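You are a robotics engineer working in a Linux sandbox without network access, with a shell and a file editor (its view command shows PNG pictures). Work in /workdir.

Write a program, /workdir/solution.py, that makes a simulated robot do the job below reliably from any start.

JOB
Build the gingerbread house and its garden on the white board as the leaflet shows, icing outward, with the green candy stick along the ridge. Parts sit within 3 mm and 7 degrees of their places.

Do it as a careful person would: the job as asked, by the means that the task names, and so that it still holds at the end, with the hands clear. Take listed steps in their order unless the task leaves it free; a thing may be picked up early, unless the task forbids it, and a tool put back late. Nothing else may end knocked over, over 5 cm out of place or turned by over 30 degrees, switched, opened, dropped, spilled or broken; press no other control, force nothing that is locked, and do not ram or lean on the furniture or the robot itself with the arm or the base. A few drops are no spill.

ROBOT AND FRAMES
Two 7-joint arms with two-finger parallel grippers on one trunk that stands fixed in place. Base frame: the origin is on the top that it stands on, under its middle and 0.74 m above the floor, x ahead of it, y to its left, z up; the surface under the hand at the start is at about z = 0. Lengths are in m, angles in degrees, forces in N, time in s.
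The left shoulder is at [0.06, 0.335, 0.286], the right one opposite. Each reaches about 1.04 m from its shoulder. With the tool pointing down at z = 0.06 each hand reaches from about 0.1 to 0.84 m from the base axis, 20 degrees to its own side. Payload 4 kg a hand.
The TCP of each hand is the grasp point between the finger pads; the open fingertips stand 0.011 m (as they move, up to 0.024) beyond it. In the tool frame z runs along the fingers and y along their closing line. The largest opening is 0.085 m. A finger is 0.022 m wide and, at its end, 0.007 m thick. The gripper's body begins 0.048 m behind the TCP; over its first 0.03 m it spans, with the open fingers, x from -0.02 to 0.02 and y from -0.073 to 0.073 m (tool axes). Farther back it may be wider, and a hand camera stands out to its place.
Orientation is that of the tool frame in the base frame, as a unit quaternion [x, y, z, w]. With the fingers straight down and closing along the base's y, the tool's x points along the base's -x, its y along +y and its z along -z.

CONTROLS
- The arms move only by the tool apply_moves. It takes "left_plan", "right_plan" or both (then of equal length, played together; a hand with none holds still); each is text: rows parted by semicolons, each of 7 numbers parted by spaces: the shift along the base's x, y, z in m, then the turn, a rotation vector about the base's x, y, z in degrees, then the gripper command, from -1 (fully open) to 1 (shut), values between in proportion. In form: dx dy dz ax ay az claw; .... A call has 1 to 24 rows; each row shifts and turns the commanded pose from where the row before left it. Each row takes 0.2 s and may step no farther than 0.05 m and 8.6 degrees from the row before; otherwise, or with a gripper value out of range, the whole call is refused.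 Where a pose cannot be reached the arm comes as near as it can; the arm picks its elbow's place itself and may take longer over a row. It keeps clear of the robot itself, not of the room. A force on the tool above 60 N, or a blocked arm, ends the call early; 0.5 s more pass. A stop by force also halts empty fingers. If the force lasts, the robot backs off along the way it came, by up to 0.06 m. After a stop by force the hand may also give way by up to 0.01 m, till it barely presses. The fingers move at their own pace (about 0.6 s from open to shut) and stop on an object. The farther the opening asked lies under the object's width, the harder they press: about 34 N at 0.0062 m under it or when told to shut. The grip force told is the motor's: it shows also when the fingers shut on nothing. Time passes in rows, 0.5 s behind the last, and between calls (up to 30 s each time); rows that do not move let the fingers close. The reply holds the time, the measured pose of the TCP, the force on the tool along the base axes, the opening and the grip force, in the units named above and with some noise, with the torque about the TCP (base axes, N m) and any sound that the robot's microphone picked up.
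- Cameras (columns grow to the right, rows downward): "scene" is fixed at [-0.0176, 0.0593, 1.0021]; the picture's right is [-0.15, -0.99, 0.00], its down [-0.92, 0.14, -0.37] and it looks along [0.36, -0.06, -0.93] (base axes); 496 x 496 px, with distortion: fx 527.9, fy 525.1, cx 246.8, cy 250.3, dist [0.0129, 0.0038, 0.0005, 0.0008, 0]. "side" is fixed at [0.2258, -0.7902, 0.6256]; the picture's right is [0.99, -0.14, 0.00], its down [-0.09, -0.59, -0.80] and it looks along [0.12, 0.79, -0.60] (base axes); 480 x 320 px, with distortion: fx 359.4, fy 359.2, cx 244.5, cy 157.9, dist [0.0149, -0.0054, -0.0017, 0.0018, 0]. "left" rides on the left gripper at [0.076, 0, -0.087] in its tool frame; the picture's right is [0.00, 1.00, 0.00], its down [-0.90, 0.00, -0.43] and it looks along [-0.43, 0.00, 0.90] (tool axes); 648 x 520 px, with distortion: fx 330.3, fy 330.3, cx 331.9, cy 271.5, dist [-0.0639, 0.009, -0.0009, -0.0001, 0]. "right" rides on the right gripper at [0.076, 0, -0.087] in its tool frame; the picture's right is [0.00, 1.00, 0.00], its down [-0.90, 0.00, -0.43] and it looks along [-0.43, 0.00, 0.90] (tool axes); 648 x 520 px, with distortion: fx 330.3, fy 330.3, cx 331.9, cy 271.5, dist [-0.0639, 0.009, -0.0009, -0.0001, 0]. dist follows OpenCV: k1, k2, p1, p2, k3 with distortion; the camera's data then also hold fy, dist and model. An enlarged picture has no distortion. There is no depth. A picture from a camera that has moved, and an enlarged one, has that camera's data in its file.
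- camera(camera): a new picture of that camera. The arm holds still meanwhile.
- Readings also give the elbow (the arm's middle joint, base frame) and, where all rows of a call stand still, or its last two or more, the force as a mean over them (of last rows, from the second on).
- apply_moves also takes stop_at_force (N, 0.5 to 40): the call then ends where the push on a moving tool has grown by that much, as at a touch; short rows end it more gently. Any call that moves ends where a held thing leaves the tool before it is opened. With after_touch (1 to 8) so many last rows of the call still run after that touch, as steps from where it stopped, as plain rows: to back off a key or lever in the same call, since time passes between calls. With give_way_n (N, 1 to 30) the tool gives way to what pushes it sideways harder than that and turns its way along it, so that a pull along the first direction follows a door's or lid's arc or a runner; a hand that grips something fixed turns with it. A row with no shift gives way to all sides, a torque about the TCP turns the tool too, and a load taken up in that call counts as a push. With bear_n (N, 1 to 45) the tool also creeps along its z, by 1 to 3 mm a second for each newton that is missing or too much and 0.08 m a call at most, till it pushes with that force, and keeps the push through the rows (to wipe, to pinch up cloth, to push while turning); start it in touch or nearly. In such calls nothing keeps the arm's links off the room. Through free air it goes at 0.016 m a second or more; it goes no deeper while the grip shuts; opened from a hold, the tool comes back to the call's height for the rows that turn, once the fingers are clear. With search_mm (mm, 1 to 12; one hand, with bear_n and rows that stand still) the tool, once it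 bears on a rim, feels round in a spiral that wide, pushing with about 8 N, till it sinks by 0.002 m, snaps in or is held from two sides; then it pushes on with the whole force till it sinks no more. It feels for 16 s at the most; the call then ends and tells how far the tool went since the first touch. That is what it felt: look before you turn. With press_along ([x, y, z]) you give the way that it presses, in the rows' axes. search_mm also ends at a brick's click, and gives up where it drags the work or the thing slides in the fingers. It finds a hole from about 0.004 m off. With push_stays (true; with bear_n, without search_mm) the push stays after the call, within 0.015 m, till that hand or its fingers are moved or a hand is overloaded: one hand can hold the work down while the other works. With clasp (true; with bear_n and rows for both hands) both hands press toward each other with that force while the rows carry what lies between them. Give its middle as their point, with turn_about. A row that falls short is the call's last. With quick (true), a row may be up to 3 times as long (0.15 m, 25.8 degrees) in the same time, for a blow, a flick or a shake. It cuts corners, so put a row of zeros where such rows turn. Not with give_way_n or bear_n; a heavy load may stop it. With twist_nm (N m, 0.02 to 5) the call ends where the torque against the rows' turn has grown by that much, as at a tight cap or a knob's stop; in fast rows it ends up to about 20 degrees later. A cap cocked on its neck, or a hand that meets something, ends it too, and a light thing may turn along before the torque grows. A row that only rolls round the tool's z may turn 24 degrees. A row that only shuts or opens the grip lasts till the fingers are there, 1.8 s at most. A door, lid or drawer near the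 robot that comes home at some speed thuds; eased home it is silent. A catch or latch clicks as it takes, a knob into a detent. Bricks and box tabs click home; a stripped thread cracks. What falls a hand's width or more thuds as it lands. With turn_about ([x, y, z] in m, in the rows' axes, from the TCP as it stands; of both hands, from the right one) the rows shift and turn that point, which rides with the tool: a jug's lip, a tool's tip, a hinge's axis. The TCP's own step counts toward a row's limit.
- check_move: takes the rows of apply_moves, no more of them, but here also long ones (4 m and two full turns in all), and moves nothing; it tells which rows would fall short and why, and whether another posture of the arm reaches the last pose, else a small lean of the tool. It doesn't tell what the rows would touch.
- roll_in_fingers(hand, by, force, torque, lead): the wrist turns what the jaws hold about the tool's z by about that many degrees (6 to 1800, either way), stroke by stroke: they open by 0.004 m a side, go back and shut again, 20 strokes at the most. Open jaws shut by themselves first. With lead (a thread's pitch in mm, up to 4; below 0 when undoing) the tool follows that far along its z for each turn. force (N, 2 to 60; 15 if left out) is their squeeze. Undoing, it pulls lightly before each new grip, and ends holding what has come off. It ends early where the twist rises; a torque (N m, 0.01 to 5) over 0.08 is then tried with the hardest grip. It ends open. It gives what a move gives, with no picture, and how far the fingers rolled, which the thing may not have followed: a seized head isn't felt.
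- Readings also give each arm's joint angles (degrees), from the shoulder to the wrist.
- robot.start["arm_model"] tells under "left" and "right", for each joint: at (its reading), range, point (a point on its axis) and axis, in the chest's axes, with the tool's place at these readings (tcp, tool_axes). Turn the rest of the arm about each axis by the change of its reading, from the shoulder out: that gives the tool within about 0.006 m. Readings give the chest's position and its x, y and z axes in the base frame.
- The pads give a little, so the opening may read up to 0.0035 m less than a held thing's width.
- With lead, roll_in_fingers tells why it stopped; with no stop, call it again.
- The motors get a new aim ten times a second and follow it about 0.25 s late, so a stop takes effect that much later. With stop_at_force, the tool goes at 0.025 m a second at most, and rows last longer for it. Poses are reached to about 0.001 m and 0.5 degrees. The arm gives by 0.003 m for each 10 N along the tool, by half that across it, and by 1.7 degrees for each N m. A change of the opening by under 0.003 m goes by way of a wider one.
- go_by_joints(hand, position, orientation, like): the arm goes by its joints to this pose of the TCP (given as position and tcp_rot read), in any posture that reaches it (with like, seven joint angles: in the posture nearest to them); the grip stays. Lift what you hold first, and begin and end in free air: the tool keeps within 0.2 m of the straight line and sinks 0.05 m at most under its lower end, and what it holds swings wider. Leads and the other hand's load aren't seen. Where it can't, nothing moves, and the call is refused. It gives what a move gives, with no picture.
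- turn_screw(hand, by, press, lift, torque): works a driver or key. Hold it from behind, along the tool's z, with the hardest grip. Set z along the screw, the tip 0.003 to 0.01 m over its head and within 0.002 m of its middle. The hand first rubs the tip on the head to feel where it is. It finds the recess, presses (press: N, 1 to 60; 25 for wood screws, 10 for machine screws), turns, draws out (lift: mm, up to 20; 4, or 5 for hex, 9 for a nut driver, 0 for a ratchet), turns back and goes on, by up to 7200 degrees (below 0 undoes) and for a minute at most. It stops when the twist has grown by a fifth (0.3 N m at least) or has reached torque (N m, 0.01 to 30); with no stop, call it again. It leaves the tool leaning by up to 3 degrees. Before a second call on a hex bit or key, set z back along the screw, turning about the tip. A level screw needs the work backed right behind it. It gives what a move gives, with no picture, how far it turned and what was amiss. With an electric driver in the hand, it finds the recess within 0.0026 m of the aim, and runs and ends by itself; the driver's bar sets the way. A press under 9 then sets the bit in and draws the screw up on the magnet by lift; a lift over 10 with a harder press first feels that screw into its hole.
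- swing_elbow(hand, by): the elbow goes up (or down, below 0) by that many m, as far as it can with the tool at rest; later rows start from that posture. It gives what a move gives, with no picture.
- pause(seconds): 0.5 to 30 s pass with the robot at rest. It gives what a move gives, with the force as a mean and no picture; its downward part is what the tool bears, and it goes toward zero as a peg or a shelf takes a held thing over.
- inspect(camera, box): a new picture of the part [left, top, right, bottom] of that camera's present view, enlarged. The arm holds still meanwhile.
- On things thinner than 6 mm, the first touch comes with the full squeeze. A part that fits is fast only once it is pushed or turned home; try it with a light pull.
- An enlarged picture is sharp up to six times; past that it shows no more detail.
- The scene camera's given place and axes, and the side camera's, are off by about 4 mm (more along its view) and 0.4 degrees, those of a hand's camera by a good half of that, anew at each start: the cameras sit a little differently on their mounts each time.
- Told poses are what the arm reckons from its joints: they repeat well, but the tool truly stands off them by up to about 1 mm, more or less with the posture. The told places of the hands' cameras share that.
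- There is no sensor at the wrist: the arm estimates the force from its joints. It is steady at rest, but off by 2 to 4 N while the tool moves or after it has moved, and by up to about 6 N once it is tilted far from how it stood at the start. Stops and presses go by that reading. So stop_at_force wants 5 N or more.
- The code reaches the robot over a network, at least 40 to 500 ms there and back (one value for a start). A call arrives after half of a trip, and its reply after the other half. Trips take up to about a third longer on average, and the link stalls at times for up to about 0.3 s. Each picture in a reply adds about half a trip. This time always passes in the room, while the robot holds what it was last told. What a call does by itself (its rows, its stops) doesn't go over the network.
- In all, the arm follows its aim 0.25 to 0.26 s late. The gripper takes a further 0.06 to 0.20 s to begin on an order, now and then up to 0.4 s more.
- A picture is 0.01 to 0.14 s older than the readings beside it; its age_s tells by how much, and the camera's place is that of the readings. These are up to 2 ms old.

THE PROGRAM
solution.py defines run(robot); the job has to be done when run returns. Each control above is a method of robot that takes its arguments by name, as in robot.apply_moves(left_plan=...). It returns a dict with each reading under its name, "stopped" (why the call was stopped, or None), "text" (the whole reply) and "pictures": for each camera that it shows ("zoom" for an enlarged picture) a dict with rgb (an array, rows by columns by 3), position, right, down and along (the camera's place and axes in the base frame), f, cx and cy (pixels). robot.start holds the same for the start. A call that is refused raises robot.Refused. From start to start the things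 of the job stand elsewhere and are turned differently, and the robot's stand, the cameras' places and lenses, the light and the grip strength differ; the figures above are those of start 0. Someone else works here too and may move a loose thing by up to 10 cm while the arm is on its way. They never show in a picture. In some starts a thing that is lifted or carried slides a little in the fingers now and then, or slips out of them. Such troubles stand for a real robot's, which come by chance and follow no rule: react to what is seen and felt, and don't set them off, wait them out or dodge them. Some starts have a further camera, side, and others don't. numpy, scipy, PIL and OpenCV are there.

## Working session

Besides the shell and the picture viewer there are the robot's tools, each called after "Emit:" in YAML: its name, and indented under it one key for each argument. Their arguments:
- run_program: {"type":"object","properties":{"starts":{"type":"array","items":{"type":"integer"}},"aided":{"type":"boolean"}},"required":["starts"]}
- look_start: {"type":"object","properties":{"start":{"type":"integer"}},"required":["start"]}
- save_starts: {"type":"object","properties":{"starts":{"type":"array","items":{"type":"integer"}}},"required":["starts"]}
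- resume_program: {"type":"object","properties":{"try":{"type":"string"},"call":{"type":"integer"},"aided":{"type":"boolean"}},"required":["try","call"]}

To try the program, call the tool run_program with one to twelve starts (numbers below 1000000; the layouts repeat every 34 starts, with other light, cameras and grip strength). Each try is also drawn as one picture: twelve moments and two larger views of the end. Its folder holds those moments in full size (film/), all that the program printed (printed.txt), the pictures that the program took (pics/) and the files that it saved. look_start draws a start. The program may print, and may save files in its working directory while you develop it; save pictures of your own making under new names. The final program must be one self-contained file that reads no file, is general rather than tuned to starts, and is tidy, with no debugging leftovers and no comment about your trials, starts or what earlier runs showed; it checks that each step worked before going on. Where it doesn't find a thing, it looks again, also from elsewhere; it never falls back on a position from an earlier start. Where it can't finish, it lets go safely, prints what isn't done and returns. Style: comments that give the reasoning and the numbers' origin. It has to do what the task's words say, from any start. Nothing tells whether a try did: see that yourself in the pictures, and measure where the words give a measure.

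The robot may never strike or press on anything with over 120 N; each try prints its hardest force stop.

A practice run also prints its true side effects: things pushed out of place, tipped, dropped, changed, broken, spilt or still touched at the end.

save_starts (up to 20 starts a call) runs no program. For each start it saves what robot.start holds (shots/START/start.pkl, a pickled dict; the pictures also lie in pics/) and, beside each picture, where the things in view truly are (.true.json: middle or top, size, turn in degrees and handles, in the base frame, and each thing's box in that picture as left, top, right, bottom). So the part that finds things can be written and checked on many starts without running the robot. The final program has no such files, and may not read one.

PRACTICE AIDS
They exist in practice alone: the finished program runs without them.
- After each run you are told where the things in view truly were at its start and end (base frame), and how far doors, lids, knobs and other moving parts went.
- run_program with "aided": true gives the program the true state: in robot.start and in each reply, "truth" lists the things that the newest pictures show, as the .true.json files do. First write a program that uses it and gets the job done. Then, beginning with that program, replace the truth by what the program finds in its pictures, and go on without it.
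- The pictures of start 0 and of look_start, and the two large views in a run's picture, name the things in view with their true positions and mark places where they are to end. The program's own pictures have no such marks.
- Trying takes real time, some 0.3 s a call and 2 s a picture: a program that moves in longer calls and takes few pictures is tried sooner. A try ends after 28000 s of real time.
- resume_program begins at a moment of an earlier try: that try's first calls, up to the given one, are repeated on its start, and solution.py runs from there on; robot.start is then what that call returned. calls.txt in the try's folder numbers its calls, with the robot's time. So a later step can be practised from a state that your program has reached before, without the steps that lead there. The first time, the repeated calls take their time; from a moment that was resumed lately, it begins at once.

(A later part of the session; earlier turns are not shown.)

Emit:
run_program:
  starts: [100,101,102,103,104,105,106,107]

```text
start 100: the program ran to its end; ended at 173 s after 132 calls; force stops 0; side effects: gh roof0 is still touched; picture: runs/023_start100/film.png
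truly, at the start (base frame, m): slotted house board middle [0.4, 0.14, 0.01], turned -12.0 degrees; gingerbread side wall middle [0.154, 0.392, 0.047], turned -92.0 degrees; gingerbread door gable middle [0.246, 0.389, 0.064], turned -92.0 degrees; gingerbread roof middle [0.338, 0.386, 0.056], turned -92.0 degrees; gingerbread fence middle [0.154, -0.131, 0.034], turned -88.0 degrees; candy cane middle [0.187, -0.205, 0.044], turned 2.0 degrees; gingerbread side wall middle [0.2, 0.39, 0.047], turned -92.0 degrees; gingerbread window gable middle [0.292, 0.387, 0.064], turned -92.0 degrees; gingerbread roof middle [0.384, 0.384, 0.056], turned -92.0 degrees; gingerbread fence middle [0.2, -0.13, 0.034], turned -88.0 degrees; candy cane middle [0.247, -0.203, 0.044], turned 2.0 degrees; gingerbread door piece middle [0.108, -0.132, 0.04], turned -88.0 degrees; tabbed tree half middle [0.246, -0.128, 0.048], turned -88.0 degrees; pointed tree half middle [0.292, -0.127, 0.051], turned -88.0 degrees; lollipop middle [0.155, 0.091, 0.008], turned -86.0 degrees; candy stick middle [0.295, -0.202, 0.069], turned 2.0 degrees
truly, at the end (base frame, m): slotted house board middle [0.4, 0.14, 0.01], turned -12.0 degrees; gingerbread side wall middle [0.154, 0.392, 0.047], turned -92.0 degrees; gingerbread door gable middle [0.246, 0.389, 0.064], turned -92.0 degrees; gingerbread roof middle [0.33, 0.19, 0.385], turned 148.0 degrees; gingerbread fence middle [0.154, -0.131, 0.034], turned -88.0 degrees; candy cane middle [0.187, -0.205, 0.044], turned 2.0 degrees; gingerbread side wall middle [0.2, 0.39, 0.047], turned -92.0 degrees; gingerbread window gable middle [0.292, 0.387, 0.064], turned -92.0 degrees; gingerbread roof middle [0.391, 0.384, 0.056], turned -92.0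 degrees; gingerbread fence middle [0.2, -0.13, 0.034], turned -88.0 degrees; candy cane middle [0.247, -0.203, 0.044], turned 2.0 degrees; gingerbread door piece middle [0.108, -0.132, 0.04], turned -88.0 degrees; tabbed tree half middle [0.246, -0.128, 0.048], turned -88.0 degrees; pointed tree half middle [0.292, -0.127, 0.051], turned -88.0 degrees; lollipop middle [0.155, 0.091, 0.008], turned -86.0 degrees; candy stick middle [0.295, -0.202, 0.069], turned 2.0 degrees
48 !! left wall: it didn't go in
60 !! left wall: it can't be made out in the fingers
72 !! left wall: it can't be made out in the fingers
84 !! left wall: it can't be made out in the fingers
96 !! left wall: it can't be made out in the fingers
108 !! left wall: it can't be made out in the fingers
120 !! left wall: it can't be made out in the fingers
132 !! left wall: it can't be made out in the fingers
ABORT

start 101: the program ran to its end; ended at 359 s after 195 calls; force stops 0; side effects: gh gable0 is still touched; gh door is still touched; picture: runs/023_start101/film.png
truly, at the start (base frame, m): slotted house board middle [0.29, -0.002, 0.01], turned 177.0 degrees; gingerbread side wall middle [0.196, 0.239, 0.047], turned -95.0 degrees; gingerbread door gable middle [0.288, 0.231, 0.064], turned -95.0 degrees; gingerbread roof middle [0.38, 0.223, 0.056], turned -95.0 degrees; gingerbread fence middle [0.266, -0.181, 0.034], turned -92.0 degrees; candy cane middle [0.295, -0.257, 0.044], turned -2.0 degrees; gingerbread side wall middle [0.242, 0.235, 0.047], turned -95.0 degrees; gingerbread window gable middle [0.334, 0.227, 0.064], turned -95.0 degrees; gingerbread roof middle [0.426, 0.22, 0.056], turned -95.0 degrees; gingerbread fence middle [0.312, -0.183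, 0.034], turned -92.0 degrees; candy cane middle [0.355, -0.259, 0.044], turned -2.0 degrees; gingerbread door piece middle [0.22, -0.18, 0.04], turned -92.0 degrees; tabbed tree half middle [0.357, -0.184, 0.048], turned -92.0 degrees; pointed tree half middle [0.403, -0.185, 0.051], turned -92.0 degrees; lollipop middle [0.03, -0.119, 0.008], turned -79.0 degrees; candy stick middle [0.402, -0.26, 0.069], turned -2.0 degrees
truly, at the end (base frame, m): slotted house board middle [0.29, -0.002, 0.01], turned 177.0 degrees; gingerbread side wall middle [0.354, -0.031, 0.045], turned 87.0 degrees; gingerbread door gable middle [0.316, 0.016, 0.073], turned 177.0 degrees; gingerbread roof middle [0.38, 0.223, 0.056], turned -95.0 degrees; gingerbread fence middle [0.266, -0.181, 0.034], turned -92.0 degrees; candy cane middle [0.295, -0.257, 0.044], turned -2.0 degrees; gingerbread side wall middle [0.274, -0.027, 0.045], turned -93.0 degrees; gingerbread window gable middle [0.312, -0.074, 0.073], turned -3.0 degrees; gingerbread roof middle [0.426, 0.22, 0.056], turned -95.0 degrees; gingerbread fence middle [0.312, -0.183, 0.034], turned -92.0 degrees; candy cane middle [0.355, -0.259, 0.044], turned -2.0 degrees; gingerbread door piece middle [0.315, 0.025, 0.069], turned 177.0 degrees; tabbed tree half middle [0.357, -0.184, 0.048], turned -92.0 degrees; pointed tree half middle [0.403, -0.185, 0.051], turned -92.0 degrees; lollipop middle [0.03, -0.119, 0.008], turned -79.0 degrees; candy stick middle [0.402, -0.26, 0.069], turned -2.0 degrees
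51 !! left wall: it didn't go in
98 !! window gable: it has slid in the fingers
154 !! door: it has slid in the fingers
161 !! door: it has slid in the fingers
174 !! door: it didn't go in
181 !! door: it has slid in the fingers
188 !! door: it has slid in the fingers
195 !! door: it has slid in the fingers
ABORT

start 102: the program ran to its end; ended at 242 s after 135 calls; force stops 0; side effects: gh gable1 is still touched; picture: runs/023_start102/film.png
truly, at the start (base frame, m): slotted house board middle [0.398, 0.039, 0.01], turned 89.0 degrees; gingerbread side wall middle [0.268, 0.268, 0.047], turned -89.0 degrees; gingerbread door gable middle [0.36, 0.269, 0.064], turned -89.0 degrees; gingerbread roof middle [0.452, 0.27, 0.056], turned -89.0 degrees; gingerbread fence middle [0.244, -0.178, 0.034], turned -99.0 degrees; candy cane middle [0.263, -0.257, 0.044], turned -9.0 degrees; gingerbread side wall middle [0.314, 0.268, 0.047], turned -89.0 degrees; gingerbread window gable middle [0.406, 0.27, 0.064], turned -89.0 degrees; gingerbread roof middle [0.498, 0.271, 0.056], turned -89.0 degrees; gingerbread fence middle [0.289, -0.185, 0.034], turned -99.0 degrees; candy cane middle [0.322, -0.266, 0.044], turned -9.0 degrees; gingerbread door piece middle [0.198, -0.171, 0.04], turned -99.0 degrees; tabbed tree half middle [0.335, -0.192, 0.048], turned -99.0 degrees; pointed tree half middle [0.38, -0.199, 0.051], turned -99.0 degrees; lollipop middle [0.347, -0.374, 0.008], turned -66.0 degrees; candy stick middle [0.369, -0.274, 0.069], turned -9.0 degrees
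truly, at the end (base frame, m): slotted house board middle [0.398, 0.039, 0.01], turned 89.0 degrees; gingerbread side wall middle [0.373, 0.054, 0.045], turned 179.0 degrees; gingerbread door gable middle [0.36, 0.269, 0.064], turned -89.0 degrees; gingerbread roof middle [0.452, 0.27, 0.056], turned -89.0 degrees; gingerbread fence middle [0.244, -0.178, 0.034], turned -99.0 degrees; candy cane middle [0.263, -0.257, 0.044], turned -9.0 degrees; gingerbread side wall middle [0.372, -0.025, 0.045], turned -1.0 degrees; gingerbread window gable middle [0.328, 0.014, 0.15], turned -91.0 degrees; gingerbread roof middle [0.498, 0.271, 0.056], turned -89.0 degrees; gingerbread fence middle [0.289, -0.185, 0.034], turned -99.0 degrees; candy cane middle [0.322, -0.266, 0.044], turned -9.0 degrees; gingerbread door piece middle [0.198, -0.171, 0.04], turned -99.0 degrees; tabbed tree half middle [0.335, -0.192, 0.048], turned -99.0 degrees; pointed tree half middle [0.38, -0.199, 0.051], turned -99.0 degrees; lollipop middle [0.347, -0.374, 0.008], turned -66.0 degrees; candy stick middle [0.369, -0.274, 0.069], turned -9.0 degrees
86 !! window gable: it has slid in the fingers
93 !! window gable: it has slid in the fingers
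100 !! window gable: it has slid in the fingers
107 !! window gable: it has slid in the fingers
114 !! window gable: it has slid in the fingers
121 !! window gable: it has slid in the fingers
128 !! window gable: it has slid in the fingers
135 !! window gable: it has slid in the fingers
ABORT

start 103: the program ran to its end; ended at 177 s after 113 calls; force stops 0; side effects: gh side1 is still touched; picture: runs/023_start103/film.png
truly, at the start (base frame, m): slotted house board middle [0.216, -0.02, 0.01], turned 105.0 degrees; gingerbread side wall middle [0.228, 0.229, 0.047], turned -91.0 degrees; gingerbread door gable middle [0.32, 0.228, 0.064], turned -91.0 degrees; gingerbread roof middle [0.412, 0.227, 0.056], turned -91.0 degrees; gingerbread fence middle [0.245, -0.324, 0.034], turned -93.0 degrees; candy cane middle [0.273, -0.4, 0.044], turned -3.0 degrees; gingerbread side wall middle [0.274, 0.229, 0.047], turned -91.0 degrees; gingerbread window gable middle [0.366, 0.228, 0.064], turned -91.0 degrees; gingerbread roof middle [0.458, 0.227, 0.056], turned -91.0 degrees; gingerbread fence middle [0.291, -0.326, 0.034], turned -93.0 degrees; candy cane middle [0.332, -0.404, 0.044], turned -3.0 degrees; gingerbread door piece middle [0.199, -0.321, 0.04], turned -93.0 degrees; tabbed tree half middle [0.337, -0.329, 0.048], turned -93.0 degrees; pointed tree half middle [0.383, -0.332, 0.051], turned -93.0 degrees; lollipop middle [0.427, -0.103, 0.008], turned -52.0 degrees; candy stick middle [0.38, -0.407, 0.069], turned -3.0 degrees
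truly, at the end (base frame, m): slotted house board middle [0.216, -0.02, 0.01], turned 105.0 degrees; gingerbread side wall middle [0.228, 0.229, 0.047], turned -91.0 degrees; gingerbread door gable middle [0.32, 0.228, 0.064], turned -91.0 degrees; gingerbread roof middle [0.412, 0.227, 0.056], turned -91.0 degrees; gingerbread fence middle [0.245, -0.324, 0.034], turned -93.0 degrees; candy cane middle [0.273, -0.4, 0.044], turned -3.0 degrees; gingerbread side wall middle [0.205, -0.092, 0.076], turned 15.0 degrees; gingerbread window gable middle [0.366, 0.228, 0.064], turned -91.0 degrees; gingerbread roof middle [0.458, 0.227, 0.056], turned -91.0 degrees; gingerbread fence middle [0.291, -0.326, 0.034], turned -93.0 degrees; candy cane middle [0.332, -0.404, 0.044], turned -3.0 degrees; gingerbread door piece middle [0.199, -0.321, 0.04], turned -93.0 degrees; tabbed tree half middle [0.337, -0.329, 0.048], turned -93.0 degrees; pointed tree half middle [0.383, -0.332, 0.051], turned -93.0 degrees; lollipop middle [0.427, -0.103, 0.008], turned -52.0 degrees; candy stick middle [0.38, -0.407, 0.069], turned -3.0 degrees
44 !! left wall: it has slid in the fingers
51 !! left wall: it has slid in the fingers
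63 !! left wall: it didn't go in
75 !! left wall: it didn't go in
87 !! left wall: it didn't go in
99 !! left wall: it didn't go in
106 !! left wall: it has slid in the fingers
113 !! left wall: it has slid in the fingers
ABORT

start 104: the program ran to its end; ended at 260 s after 101 calls; force stops 0; side effects: none; picture: runs/023_start104/film.png
truly, at the start (base frame, m): slotted house board middle [0.287, 0.049, 0.01], turned 117.0 degrees; gingerbread side wall middle [0.192, 0.409, 0.047], turned -114.0 degrees; gingerbread door gable middle [0.275, 0.371, 0.064], turned -114.0 degrees; gingerbread roof middle [0.359, 0.333, 0.056], turned -114.0 degrees; gingerbread fence middle [0.241, -0.185, 0.034], turned -90.0 degrees; candy cane middle [0.272, -0.26, 0.044], turned 0.0 degrees; gingerbread side wall middle [0.233, 0.39, 0.047], turned -114.0 degrees; gingerbread window gable middle [0.317, 0.352, 0.064], turned -114.0 degrees; gingerbread roof middle [0.401, 0.314, 0.056], turned -114.0 degrees; gingerbread fence middle [0.287, -0.185, 0.034], turned -90.0 degrees; candy cane middle [0.332, -0.26, 0.044], turned 0.0 degrees; gingerbread door piece middle [0.195, -0.185, 0.04], turned -90.0 degrees; tabbed tree half middle [0.333, -0.185, 0.048], turned -90.0 degrees; pointed tree half middle [0.379, -0.185, 0.051], turned -90.0 degrees; lollipop middle [0.326, -0.35, 0.008], turned 145.0 degrees; candy stick middle [0.38, -0.26, 0.069], turned 0.0 degrees
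truly, at the end (base frame, m): slotted house board middle [0.287, 0.049, 0.01], turned 117.0 degrees; gingerbread side wall middle [0.192, 0.409, 0.047], turned -114.0 degrees; gingerbread door gable middle [0.275, 0.371, 0.064], turned -114.0 degrees; gingerbread roof middle [0.359, 0.333, 0.056], turned -114.0 degrees; gingerbread fence middle [0.241, -0.185, 0.034], turned -90.0 degrees; candy cane middle [0.272, -0.26, 0.044], turned 0.0 degrees; gingerbread side wall middle [0.503, -0.338, 0.035], turned -148.0 degrees; gingerbread window gable middle [0.317, 0.352, 0.064], turned -114.0 degrees; gingerbread roof middle [0.401, 0.314, 0.056], turned -114.0 degrees; gingerbread fence middle [0.287, -0.185, 0.034], turned -90.0 degrees; candy cane middle [0.332, -0.26, 0.044], turned 0.0 degrees; gingerbread door piece middle [0.195, -0.185, 0.04], turned -90.0 degrees; tabbed tree half middle [0.333, -0.185, 0.048], turned -90.0 degrees; pointed tree half middle [0.379, -0.185, 0.051], turned -90.0 degrees; lollipop middle [0.326, -0.35, 0.008], turned 145.0 degrees; candy stick middle [0.38, -0.26, 0.069], turned 0.0 degrees
46 !! left wall: the board isn't where it was
63 !! left wall: the board isn't where it was
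81 !! left wall: the board isn't where it was
89 !! left wall: it slipped out of the fingers
98 !! left wall: it can't be found
101 not done: left wall, right wall, window gable, door gable, door, tabbed tree half, pointed tree half, left roof, right roof, candy stick, left fence, right fence, left cane, right cane, lollipop

start 105: the program ran to its end; ended at 293 s after 169 calls; force stops 0; side effects: none; picture: runs/023_start105/film.png
truly, at the start (base frame, m): slotted house board middle [0.35, 0.149, 0.01], turned -16.0 degrees; gingerbread side wall middle [0.26, 0.397, 0.047], turned -92.0 degrees; gingerbread door gable middle [0.352, 0.393, 0.064], turned -92.0 degrees; gingerbread roof middle [0.444, 0.39, 0.056], turned -92.0 degrees; gingerbread fence middle [0.209, -0.118, 0.034], turned -100.0 degrees; candy cane middle [0.227, -0.197, 0.044], turned -10.0 degrees; gingerbread side wall middle [0.306, 0.395, 0.047], turned -92.0 degrees; gingerbread window gable middle [0.398, 0.391, 0.064], turned -92.0 degrees; gingerbread roof middle [0.49, 0.388, 0.056], turned -92.0 degrees; gingerbread fence middle [0.254, -0.126, 0.034], turned -100.0 degrees; candy cane middle [0.286, -0.207, 0.044], turned -10.0 degrees; gingerbread door piece middle [0.163, -0.11, 0.04], turned -100.0 degrees; tabbed tree half middle [0.299, -0.134, 0.048], turned -100.0 degrees; pointed tree half middle [0.345, -0.141, 0.051], turned -100.0 degrees; lollipop middle [0.072, 0.131, 0.008], turned 62.0 degrees; candy stick middle [0.333, -0.215, 0.069], turned -10.0 degrees
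truly, at the end (base frame, m): slotted house board middle [0.35, 0.149, 0.01], turned -16.0 degrees; gingerbread side wall middle [0.294, 0.191, 0.045], turned -106.0 degrees; gingerbread door gable middle [0.352, 0.393, 0.064], turned -92.0 degrees; gingerbread roof middle [0.444, 0.39, 0.056], turned -92.0 degrees; gingerbread fence middle [0.209, -0.118, 0.034], turned -100.0 degrees; candy cane middle [0.227, -0.197, 0.044], turned -10.0 degrees; gingerbread side wall middle [0.372, 0.168, 0.045], turned 73.0 degrees; gingerbread window gable middle [0.398, 0.389, 0.069], turned -93.0 degrees; gingerbread roof middle [0.49, 0.388, 0.056], turned -92.0 degrees; gingerbread fence middle [0.254, -0.126, 0.034], turned -100.0 degrees; candy cane middle [0.286, -0.207, 0.044], turned -10.0 degrees; gingerbread door piece middle [0.163, -0.11, 0.04], turned -100.0 degrees; tabbed tree half middle [0.299, -0.134, 0.048], turned -100.0 degrees; pointed tree half middle [0.345, -0.141, 0.051], turned -100.0 degrees; lollipop middle [0.072, 0.131, 0.008], turned 62.0 degrees; candy stick middle [0.333, -0.215, 0.069], turned -10.0 degrees
88 !! window gable: the left arm was stopped: stopped in row 8 (left hand): the held thing left the tool; the commanded pose is now the measured one
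94 !! window gable: it has slid in the fingers
108 !! window gable: it can't be made out in the fingers
120 !! window gable: it can't be made out in the fingers
132 !! window gable: it can't be made out in the fingers
144 !! window gable: it can't be made out in the fingers
156 !! window gable: it can't be made out in the fingers
169 !! window gable: it can't be made out in the fingers
ABORT

start 106: the program ran to its end; ended at 170 s after 118 calls; force stops 0; side effects: none; picture: runs/023_start106/film.png
truly, at the start (base frame, m): slotted house board middle [0.37, -0.134, 0.01], turned -100.0 degrees; gingerbread side wall middle [0.146, 0.135, 0.047], turned -83.0 degrees; gingerbread door gable middle [0.237, 0.146, 0.064], turned -83.0 degrees; gingerbread roof middle [0.328, 0.158, 0.056], turned -83.0 degrees; gingerbread fence middle [0.2, -0.369, 0.034], turned -85.0 degrees; candy cane middle [0.238, -0.44, 0.044], turned 6.0 degrees; gingerbread side wall middle [0.191, 0.141, 0.047], turned -83.0 degrees; gingerbread window gable middle [0.283, 0.152, 0.064], turned -83.0 degrees; gingerbread roof middle [0.374, 0.163, 0.056], turned -83.0 degrees; gingerbread fence middle [0.245, -0.364, 0.034], turned -85.0 degrees; candy cane middle [0.298, -0.435, 0.044], turned 6.0 degrees; gingerbread door piece middle [0.154, -0.373, 0.04], turned -85.0 degrees; tabbed tree half middle [0.291, -0.36, 0.048], turned -85.0 degrees; pointed tree half middle [0.337, -0.356, 0.051], turned -85.0 degrees; lollipop middle [0.157, -0.208, 0.008], turned -130.0 degrees; candy stick middle [0.345, -0.43, 0.069], turned 5.0 degrees
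truly, at the end (base frame, m): slotted house board middle [0.37, -0.134, 0.01], turned -100.0 degrees; gingerbread side wall middle [0.146, 0.135, 0.047], turned -83.0 degrees; gingerbread door gable middle [0.237, 0.146, 0.064], turned -83.0 degrees; gingerbread roof middle [0.328, 0.158, 0.056], turned -83.0 degrees; gingerbread fence middle [0.2, -0.369, 0.034], turned -85.0 degrees; candy cane middle [0.238, -0.44, 0.044], turned 6.0 degrees; gingerbread side wall middle [0.418, 0.003, 0.02], turned 57.0 degrees; gingerbread window gable middle [0.283, 0.152, 0.064], turned -83.0 degrees; gingerbread roof middle [0.374, 0.163, 0.056], turned -83.0 degrees; gingerbread fence middle [0.245, -0.364, 0.034], turned -85.0 degrees; candy cane middle [0.298, -0.435, 0.044], turned 6.0 degrees; gingerbread door piece middle [0.154, -0.373, 0.04], turned -85.0 degrees; tabbed tree half middle [0.291, -0.36, 0.048], turned -85.0 degrees; pointed tree half middle [0.337, -0.356, 0.051], turned -85.0 degrees; lollipop middle [0.157, -0.208, 0.008], turned -130.0 degrees; candy stick middle [0.345, -0.43, 0.069], turned 5.0 degrees
44 !! left wall: it has slid in the fingers
46 !! left wall: the right arm was stopped: stopped in row 24 (right hand): the held thing left the tool; the commanded pose is now the measured one
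58 !! left wall: it can't be made out in the fingers
70 !! left wall: it can't be made out in the fingers
82 !! left wall: it can't be made out in the fingers
94 !! left wall: it can't be made out in the fingers
106 !! left wall: it can't be made out in the fingers
118 !! left wall: it can't be made out in the fingers
ABORT

start 107: the program ran to its end; ended at 450 s after 206 calls; force stops 0; side effects: none; picture: runs/023_start107/film.png
truly, at the start (base frame, m): slotted house board middle [0.363, -0.102, 0.01], turned -80.0 degrees; gingerbread side wall middle [0.175, 0.15, 0.047], turned -83.0 degrees; gingerbread door gable middle [0.266, 0.161, 0.064], turned -83.0 degrees; gingerbread roof middle [0.358, 0.172, 0.056], turned -83.0 degrees; gingerbread fence middle [0.3, -0.348, 0.034], turned -89.0 degrees; candy cane middle [0.332, -0.423, 0.044], turned 1.0 degrees; gingerbread side wall middle [0.221, 0.156, 0.047], turned -83.0 degrees; gingerbread window gable middle [0.312, 0.167, 0.064], turned -83.0 degrees; gingerbread roof middle [0.403, 0.178, 0.056], turned -83.0 degrees; gingerbread fence middle [0.346, -0.347, 0.034], turned -89.0 degrees; candy cane middle [0.392, -0.422, 0.044], turned 1.0 degrees; gingerbread door piece middle [0.254, -0.349, 0.04], turned -89.0 degrees; tabbed tree half middle [0.392, -0.347, 0.048], turned -89.0 degrees; pointed tree half middle [0.437, -0.346, 0.051], turned -89.0 degrees; lollipop middle [0.085, -0.426, 0.008], turned 126.0 degrees; candy stick middle [0.44, -0.421, 0.069], turned 1.0 degrees
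truly, at the end (base frame, m): slotted house board middle [0.363, -0.102, 0.01], turned -80.0 degrees; gingerbread side wall middle [0.377, -0.033, 0.045], turned -170.0 degrees; gingerbread door gable middle [0.339, -0.08, 0.073], turned -81.0 degrees; gingerbread roof middle [0.358, 0.172, 0.056], turned -83.0 degrees; gingerbread fence middle [0.3, -0.348, 0.034], turned -89.0 degrees; candy cane middle [0.332, -0.423, 0.044], turned 1.0 degrees; gingerbread side wall middle [0.39, -0.112, 0.045], turned 10.0 degrees; gingerbread window gable middle [0.428, -0.065, 0.073], turned 100.0 degrees; gingerbread roof middle [0.403, 0.178, 0.056], turned -83.0 degrees; gingerbread fence middle [0.346, -0.347, 0.034], turned -89.0 degrees; candy cane middle [0.392, -0.422, 0.044], turned 1.0 degrees; gingerbread door piece middle [0.266, 0.162, 0.039], turned 97.0 degrees; tabbed tree half middle [0.392, -0.347, 0.048], turned -89.0 degrees; pointed tree half middle [0.437, -0.346, 0.051], turned -89.0 degrees; lollipop middle [0.085, -0.426, 0.008], turned 126.0 degrees; candy stick middle [0.44, -0.421, 0.069], turned 1.0 degrees
132 !! door: it didn't go in
145 !! door: it didn't go in
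158 !! door: it didn't go in
192 !! door: it isn't where it was
203 !! door: it can't be found
206 not done: door, tabbed tree half, pointed tree half, left roof, right roof, candy stick, left fence, right fence, left cane, right cane, lollipop
```

```bash
cd /workdir; tail -qn1 runs/023*/out.txt
```

```text
 132   173 f95 real 326 cpu 35
 195   359 f82 real 589 cpu 34
 135   241 f67 real 376 cpu 26
 113   177 f53 real 300 cpu 22
 101   260 f17 real 386 cpu 31
 169   292 f84 real 413 cpu 36
 118   170 f70 real 258 cpu 27
 206   450 f74 real 654 cpu 35
```

```bash
cd /workdir; ls runs | tail -20; wc -l src/*.py; cat src/k_job.py
```

```text
017_start0
017_start1
017_start3
017_start4
018_start3
019_start3
020_start3
021_start0
021_start10
021_start3
021_start4
022_start10
023_start100
023_start101
023_start102
023_start103
023_start104
023_start105
023_start106
023_start107
    87 src/a_math.py
   213 src/b_shapes.py
    82 src/c_kin.py
   244 src/d_vision.py
   104 src/e_room.py
   106 src/f_search.py
   150 src/g_kit.py
   425 src/h_plan.py
   197 src/i_hands.py
   190 src/j_survey.py
   279 src/k_job.py
  2077 total
# ---------------------------------------------------------------- the job

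class Job(Survey):

    def take(self, part, stop):
        """Grips the part where it stands or lies, or in the other hand, and frees it."""
        arm, grasp, holder = stop.arm, stop.grasp, part.base if part.base in self.room.arms else None
        if not holder:
            part.put(stop.T, part.base)
        self.travel(arm, stop.before, grasp.opening(True))
        view = self.look(arm)
        if part.base and not holder:
            self.locate(part.base, view)
        seated = part.seat and part.base and (part.kind in LYING or any(near(part.local, T, 1.5, 3) for T in part.seat.poses))
        if self.refit([view], slotted(part) if seated else adrift(part, 2, 1), 0.55, FINE if seated else COARSE) < 0.55:
            if not holder:
                part.lose()
            raise Failed("it isn't where it was")
        target = part.T @ grasp.T
        if not near(arm.T @ shift(z=BACK), target, 12, 12):
            raise Failed("it lies differently than it seemed from afar")
        stopped = (self.slide(arm, target @ shift(z=8 - BACK), target @ shift(z=-6), pace=5, stop_at_force=10)
                   or self.slide(arm, target, pace=3, stop_at_force=10))
        print(" at", step(arm.T, target).round(1))
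        if stopped or not near(arm.T, target, 3, 2.5):
            self.back_off(arm)
            raise Failed(f"the fingers didn't get there: {stopped}")
        if not self.grip(arm, grasp.width):
            closed = arm.width
            self.fingers(arm, grasp.opening(True))
            self.back_off(arm)
            raise Failed(f"the fingers closed to {closed:.1f} mm")

        # The pads square the part and centre it.
        out, error = self.room.way_out(part.seat), step(inv(grasp.T), inv(arm.T) @ part.T)
        part.local, part.base, part.seat = moved(inv(grasp.T), error * (1, 0, 1, 0, 1, 0)), arm, None
        arm.load, arm.held_width, part.done = part, arm.width, False
        if holder:
            holder.load, part.slid = None, True
            self.fingers(holder, holder.held_width + 8)
            self.back_off(holder)
        elif self.slide(arm, shift(*out) @ arm.T, pace=5, stop_at_force=20):
            arm.load = None
            part.lose()
            self.fingers(arm, grasp.opening(False))
            self.back_off(arm)
            raise Failed("it doesn't come free")

    def still_held(self, arm, view, allowed):
        """Whether the hand's own camera shows the part in the fingers as expected, within allowed mm.

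        It sees a plate edge on, or from above; that tells of a slide, but doesn't measure it. Candy it sees
        well enough to correct its pose.
        """
        part, before, candy = arm.load, arm.load.local, arm.load.kind in LYING
        support = self.refit([view], gripped(part, 1, 2.5 if candy else 1), 0)
        pads = shift(z=15)
        distance, angle = apart(pads, part.local @ inv(before) @ pads)
        part.slid = support < 0.8 or distance > allowed + candy or angle > (10 if candy else 1.3 * allowed)
        print(" held", round(support, 2), round(distance, 1), round(angle, 1), part.slid)
        if part.slid or not candy:
            part.local = before
        return not part.slid

    def measure_load(self, arm):
        """Holds the part up to the scene camera, which measures it from the side against a finger."""
        part, before = arm.load, arm.load.local
        for q in self.room.showings(arm, self.scene)[:30:10]:
            self.travel(arm, q)
            own = self.look(arm)
            side = self.closer(self.scene, apply(part.T, part.shape.middle), part.shape.radius + 35)
            side.arm, side.tool, side.width = arm, arm.T, arm.width
            fingers = self.fit([side], [], COARSE, [side], (5, 5, 3, 0.05, 0.05, 0.2)).support()
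            print("  fingers", np.round(fingers, 2))
            for _ in range(2):
                self.refit([side, own], gripped(part, 5, 8), 0, COARSE[:3])
            if fingers[0] > 0.6 and self.refit([side, own], gripped(part, 1, 1), 0, FINE, shaky=[side],
                                               sigma=(1, 1, 2, 0, 0, 0.2)) > 0.75:
                part.slid = False
                print(" measured", step(before @ shift(*part.shape.middle), part.local @ shift(*part.shape.middle)).round(1))
                return
            part.local = before
        raise Failed("it can't be made out in the fingers")

    def insert(self, part, stop):
        """Lines the part up over its seat and lowers it home. Tells how many mm the hand had left to go."""
        arm, seat, frame = stop.arm, stop.seat, self.room.frame(stop.seat)
        way, home = frame[:3, :3] @ seat.way, frame @ stop.place @ inv(part.local)

        def over(height):
            return shift(*-(height + seat.drop) * way) @ home

        fingers = Solids(gripper_boxes(arm.width + 4))
        if (fingers.gaps(over(0) @ fingers.T, Solids(self.room.furniture()))[0] < -1.5
                or not near(arm.T, over(seat.depth + HOVER), 25, 25)):
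            raise Failed("it has shifted too far in the fingers")
        # The arm stops within 1 mm of its aim; each of these steps takes out what the last one left.
        for height in (9, 5.5, 2):
            stopped = self.slide(arm, over(seat.depth + height), pace=3, stop_at_force=7)
            if stopped or not near(arm.T, over(seat.depth + height), 3, 2.5):
                print("  early stop", height, stopped)
                break
        else:
            print("  line", step(arm.T, over(seat.depth + height)).round(1))
            self.slide(arm, over(-1), pace=2.5 if seat.depth < 30 else 4, stop_at_force=7)
        print(" in", round(step(arm.T, over(0))[:3] @ way, 1), step(arm.T, over(0)).round(1))
        return step(arm.T, over(0))[:3] @ way

    def leave(self, part, stop):
        arm, seat, base = stop.arm, stop.seat, self.room.things.get(stop.seat.base)
        self.travel(arm, stop.before)
        view = self.look(arm)
        if base:
            self.locate(base, view)
        if not self.still_held(arm, view, 1.6):
            raise Failed("it has slid in the fingers")
        left = self.insert(part, stop)
        # The grip is so light that a part which meets a rim slides in the fingers rather than stops the hand.
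        home = left < 3 and self.still_held(arm, self.look(arm), 3.5)
        # Halfway down a cross slot it can't fall any more, and mostly drops home once it is let go.
        if not home and not (seat.depth > 50 and left < 35):
            out, part.slid = self.room.way_out(seat), True
            self.slide(arm, shift(*out - left * unit(out)) @ arm.T, pace=5)
            raise Failed("it didn't go in")
        arm.load, part.local, part.base, part.seat, part.slid = None, stop.place, base, seat, False
        self.fingers(arm, stop.grasp.opening(False))
        self.back_off(arm)
        self.verify(part, self.look(arm), home)

    def verify(self, part, view, went_home):
        """Makes sure that a part which was let go sits in its seat; from further sides, while that isn't clear."""
        place, base, middle = part.local, part.base, shift(*part.shape.middle)
        views = [self.align(view, base) if base else view]

        def sits():
            """The job allows 3 mm and 7 degrees. Sideways the seat holds the part; there, more is an error of sight."""
            error = step(place @ middle, part.local @ middle)
            free = place[:3, 2] if part.kind == "stick" else part.seat.way
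            print(" verify", len(views), error.round(1))
            return abs(error[:3] @ free) < 2.4 and np.linalg.norm(error[:3]) < 3.8 and np.linalg.norm(error[3:]) < 6

        if not (base and went_home and self.refit(views, slotted(part), 0.8) > 0.8 and sits()):
            for _ in range(2):
                part.local, normal, last = place, part.T[:3, 0 if part.kind == "stick" else 1], views[-1].T[:3, 2]
                view = self.visit(self.room.arms, outline_points(part), 210, OBLIQUE + (0, 15, 30), without=[part],
                                  liking=lambda sight: (0.5 + 0.5 * np.abs(sight @ normal)) * (1 - (sight @ last).clip(0) ** 4))
                views.append(self.align(view, base) if base else view)
                tries = []
                for height in (0, 10, 30):
                    part.local = shift(*-part.seat.way * height) @ place
                    tries.append((self.refit(views, adrift(part, 3, 4), 0, COARSE if tries else FINE), part.local))
                    if tries[-1][0] > 0.9:
                        break
                support, part.local = max(tries, key=lambda item: item[0])
                if support > 0.8:
                    break
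            if support < 0.6:
                part.local = place
                part.lose()
                raise Failed("it isn't where it was let go")
        if sits():
            part.done = any(part.seat in seats for seats in STEPS)
            if part.kind not in LYING:
                part.local = place

    def install(self, seat, parts):
        """Fills the seat with one of the parts. After any trouble, it plans anew from what is then known."""
        room, surprised = self.room, False
        parts = [part for part in parts if not part.done]
        for _ in range(10):
            stop = None
            try:
                for arm in room.arms:
                    if arm.load and arm.load.slid:
                        self.measure_load(arm)
                if surprised or all(part.lost for part in parts):
                    self.look_over()
                if all(part.lost for part in parts):
                    self.find(parts[0])
                cost, part, stops = room.choose([part for part in parts if not part.lost], seat)
                print("plan", seat.name, round(cost, 1), [(s.task, s.arm.name, s.seat and s.seat.name) for s in stops][1:],
                      stops[0].grasp.width, stops[0].grasp.T[:3, 2].round(2), apply(stops[0].grasp.T, vec(0, 0, 24)).round())
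                parts, surprised = [part], False
                for stop in stops:
                    if stop.task == "take":
                        self.take(part, stop)
                    elif stop.task == "offer":
                        self.travel(stop.arm, stop.before)
                    elif stop.task == "leave":
                        self.leave(part, stop)
                        break
                if part.done:
                    return True
            except Failed as trouble:
                print(f"!! {seat.name}: {trouble}")
                if "can't be found" in str(trouble) or "no arm can" in str(trouble) and surprised:
                    return False
                surprised = not parts[0].slid
                if stop and surprised and not parts[0].lost:
                    room.setbacks.append((stop.arm, stop.T @ stop.grasp.T))
        return False

    def review(self):
        """Looks at the whole board from two sides; later steps could have disturbed what was built before."""
        board, parts = self.room.things["board"], [part for part in self.room.parts if part.done]
        points, seen = np.array([apply(p.T, p.shape.middle) for p in parts]), {}
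        for side in (1, -1):
            best = board.T[:3, :3] @ unit(vec(0.5 * side, 0.6, -1))
            view = self.visit(self.room.arms, points, 280, (-15, 0, 15, 30, 45, 60), without=parts,
                              liking=lambda sight: (sight @ best).clip(0) ** 3)
            self.locate(board, view)
            fit = self.fit([view], [standing(board, 0.5)], FINE[2:])
            for part in parts:
                share, length = fit.of[part]
                if length > 30 and share >= seen.get(part, (0, None))[0]:
                    seen[part] = share, view
            print("review", [(p.kind[:6], round(fit.of[p][0], 2), round(fit.of[p][1])) for p in parts])
        for part, (share, view) in seen.items():
            if share < 0.5:
                part.done = False
                self.verify(part, view, True)

    def put_down(self, arm):
        """Leaves what the arm holds where it is safe: in an opening of a rack, or just over a free spot of the table."""
        room, part = self.room, arm.load
        held = [Grasp(inv(part.local), arm.held_width, 0)]
        seats = [seat for seat in room.spare_seats(part) if seat.base not in ("board", None)]
        for spot in room.free_spots(part):
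            poses = [T @ pose(part.T[:3, :3], (0, 0, 0)) @ shift(*-part.shape.middle) for T in spun(spot, 8)]
            seats += [Seat("the table", part.kind, [shift(z=-apply(T, part.shape.corners)[:, 2].min()) @ T for T in poses],
                           0, drop=drop, base=None) for drop in (2, 15)]
        for seat in seats:
            for _, (stop,) in sorted(room.placings(part, seat, seat.poses, held), key=lambda plan: plan[0])[:2]:
                try:
                    self.leave(part, stop)
                except Failed as trouble:
                    print(f"putting the {part.kind} down: {trouble}")
                if not arm.load:
                    return

    def open_seats(self):
        filled = [part.seat for part in self.room.parts if part.done]
        return [left for seats in STEPS for left in [[seat for seat in seats if seat not in filled]] if left]

    def build(self):
        """Takes the leaflet's steps in their order; a step that fails ends the job, since later ones rest on it."""
        for _ in range(2):
            for seats in self.open_seats():
                for seat, parts in self.room.order(seats):
                    if not self.install(seat, parts):
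                        return
            try:
                self.review()
            except Failed as trouble:
                print(f"checking the house: {trouble}")
            if not self.open_seats():
                return

    def clear(self):
        """Empties the hands and takes them away."""
        for arm in sorted(self.room.arms, key=lambda arm: arm.T[2, 3]):
            try:
                if arm.load:
                    self.put_down(arm)
                self.park(arm)
            except Failed as trouble:
                print(f"clearing the {arm.name} hand: {trouble}")


def run(robot):
    job = Job(robot)
    try:
        job.survey()
        job.build()
    except Failed as trouble:
        print(f"stopped: {trouble}")
    job.clear()
    left = [seat.name for seats in job.open_seats() for seat in seats]
    print("not done: " + ", ".join(left) if left else "the house and its garden are built")
```

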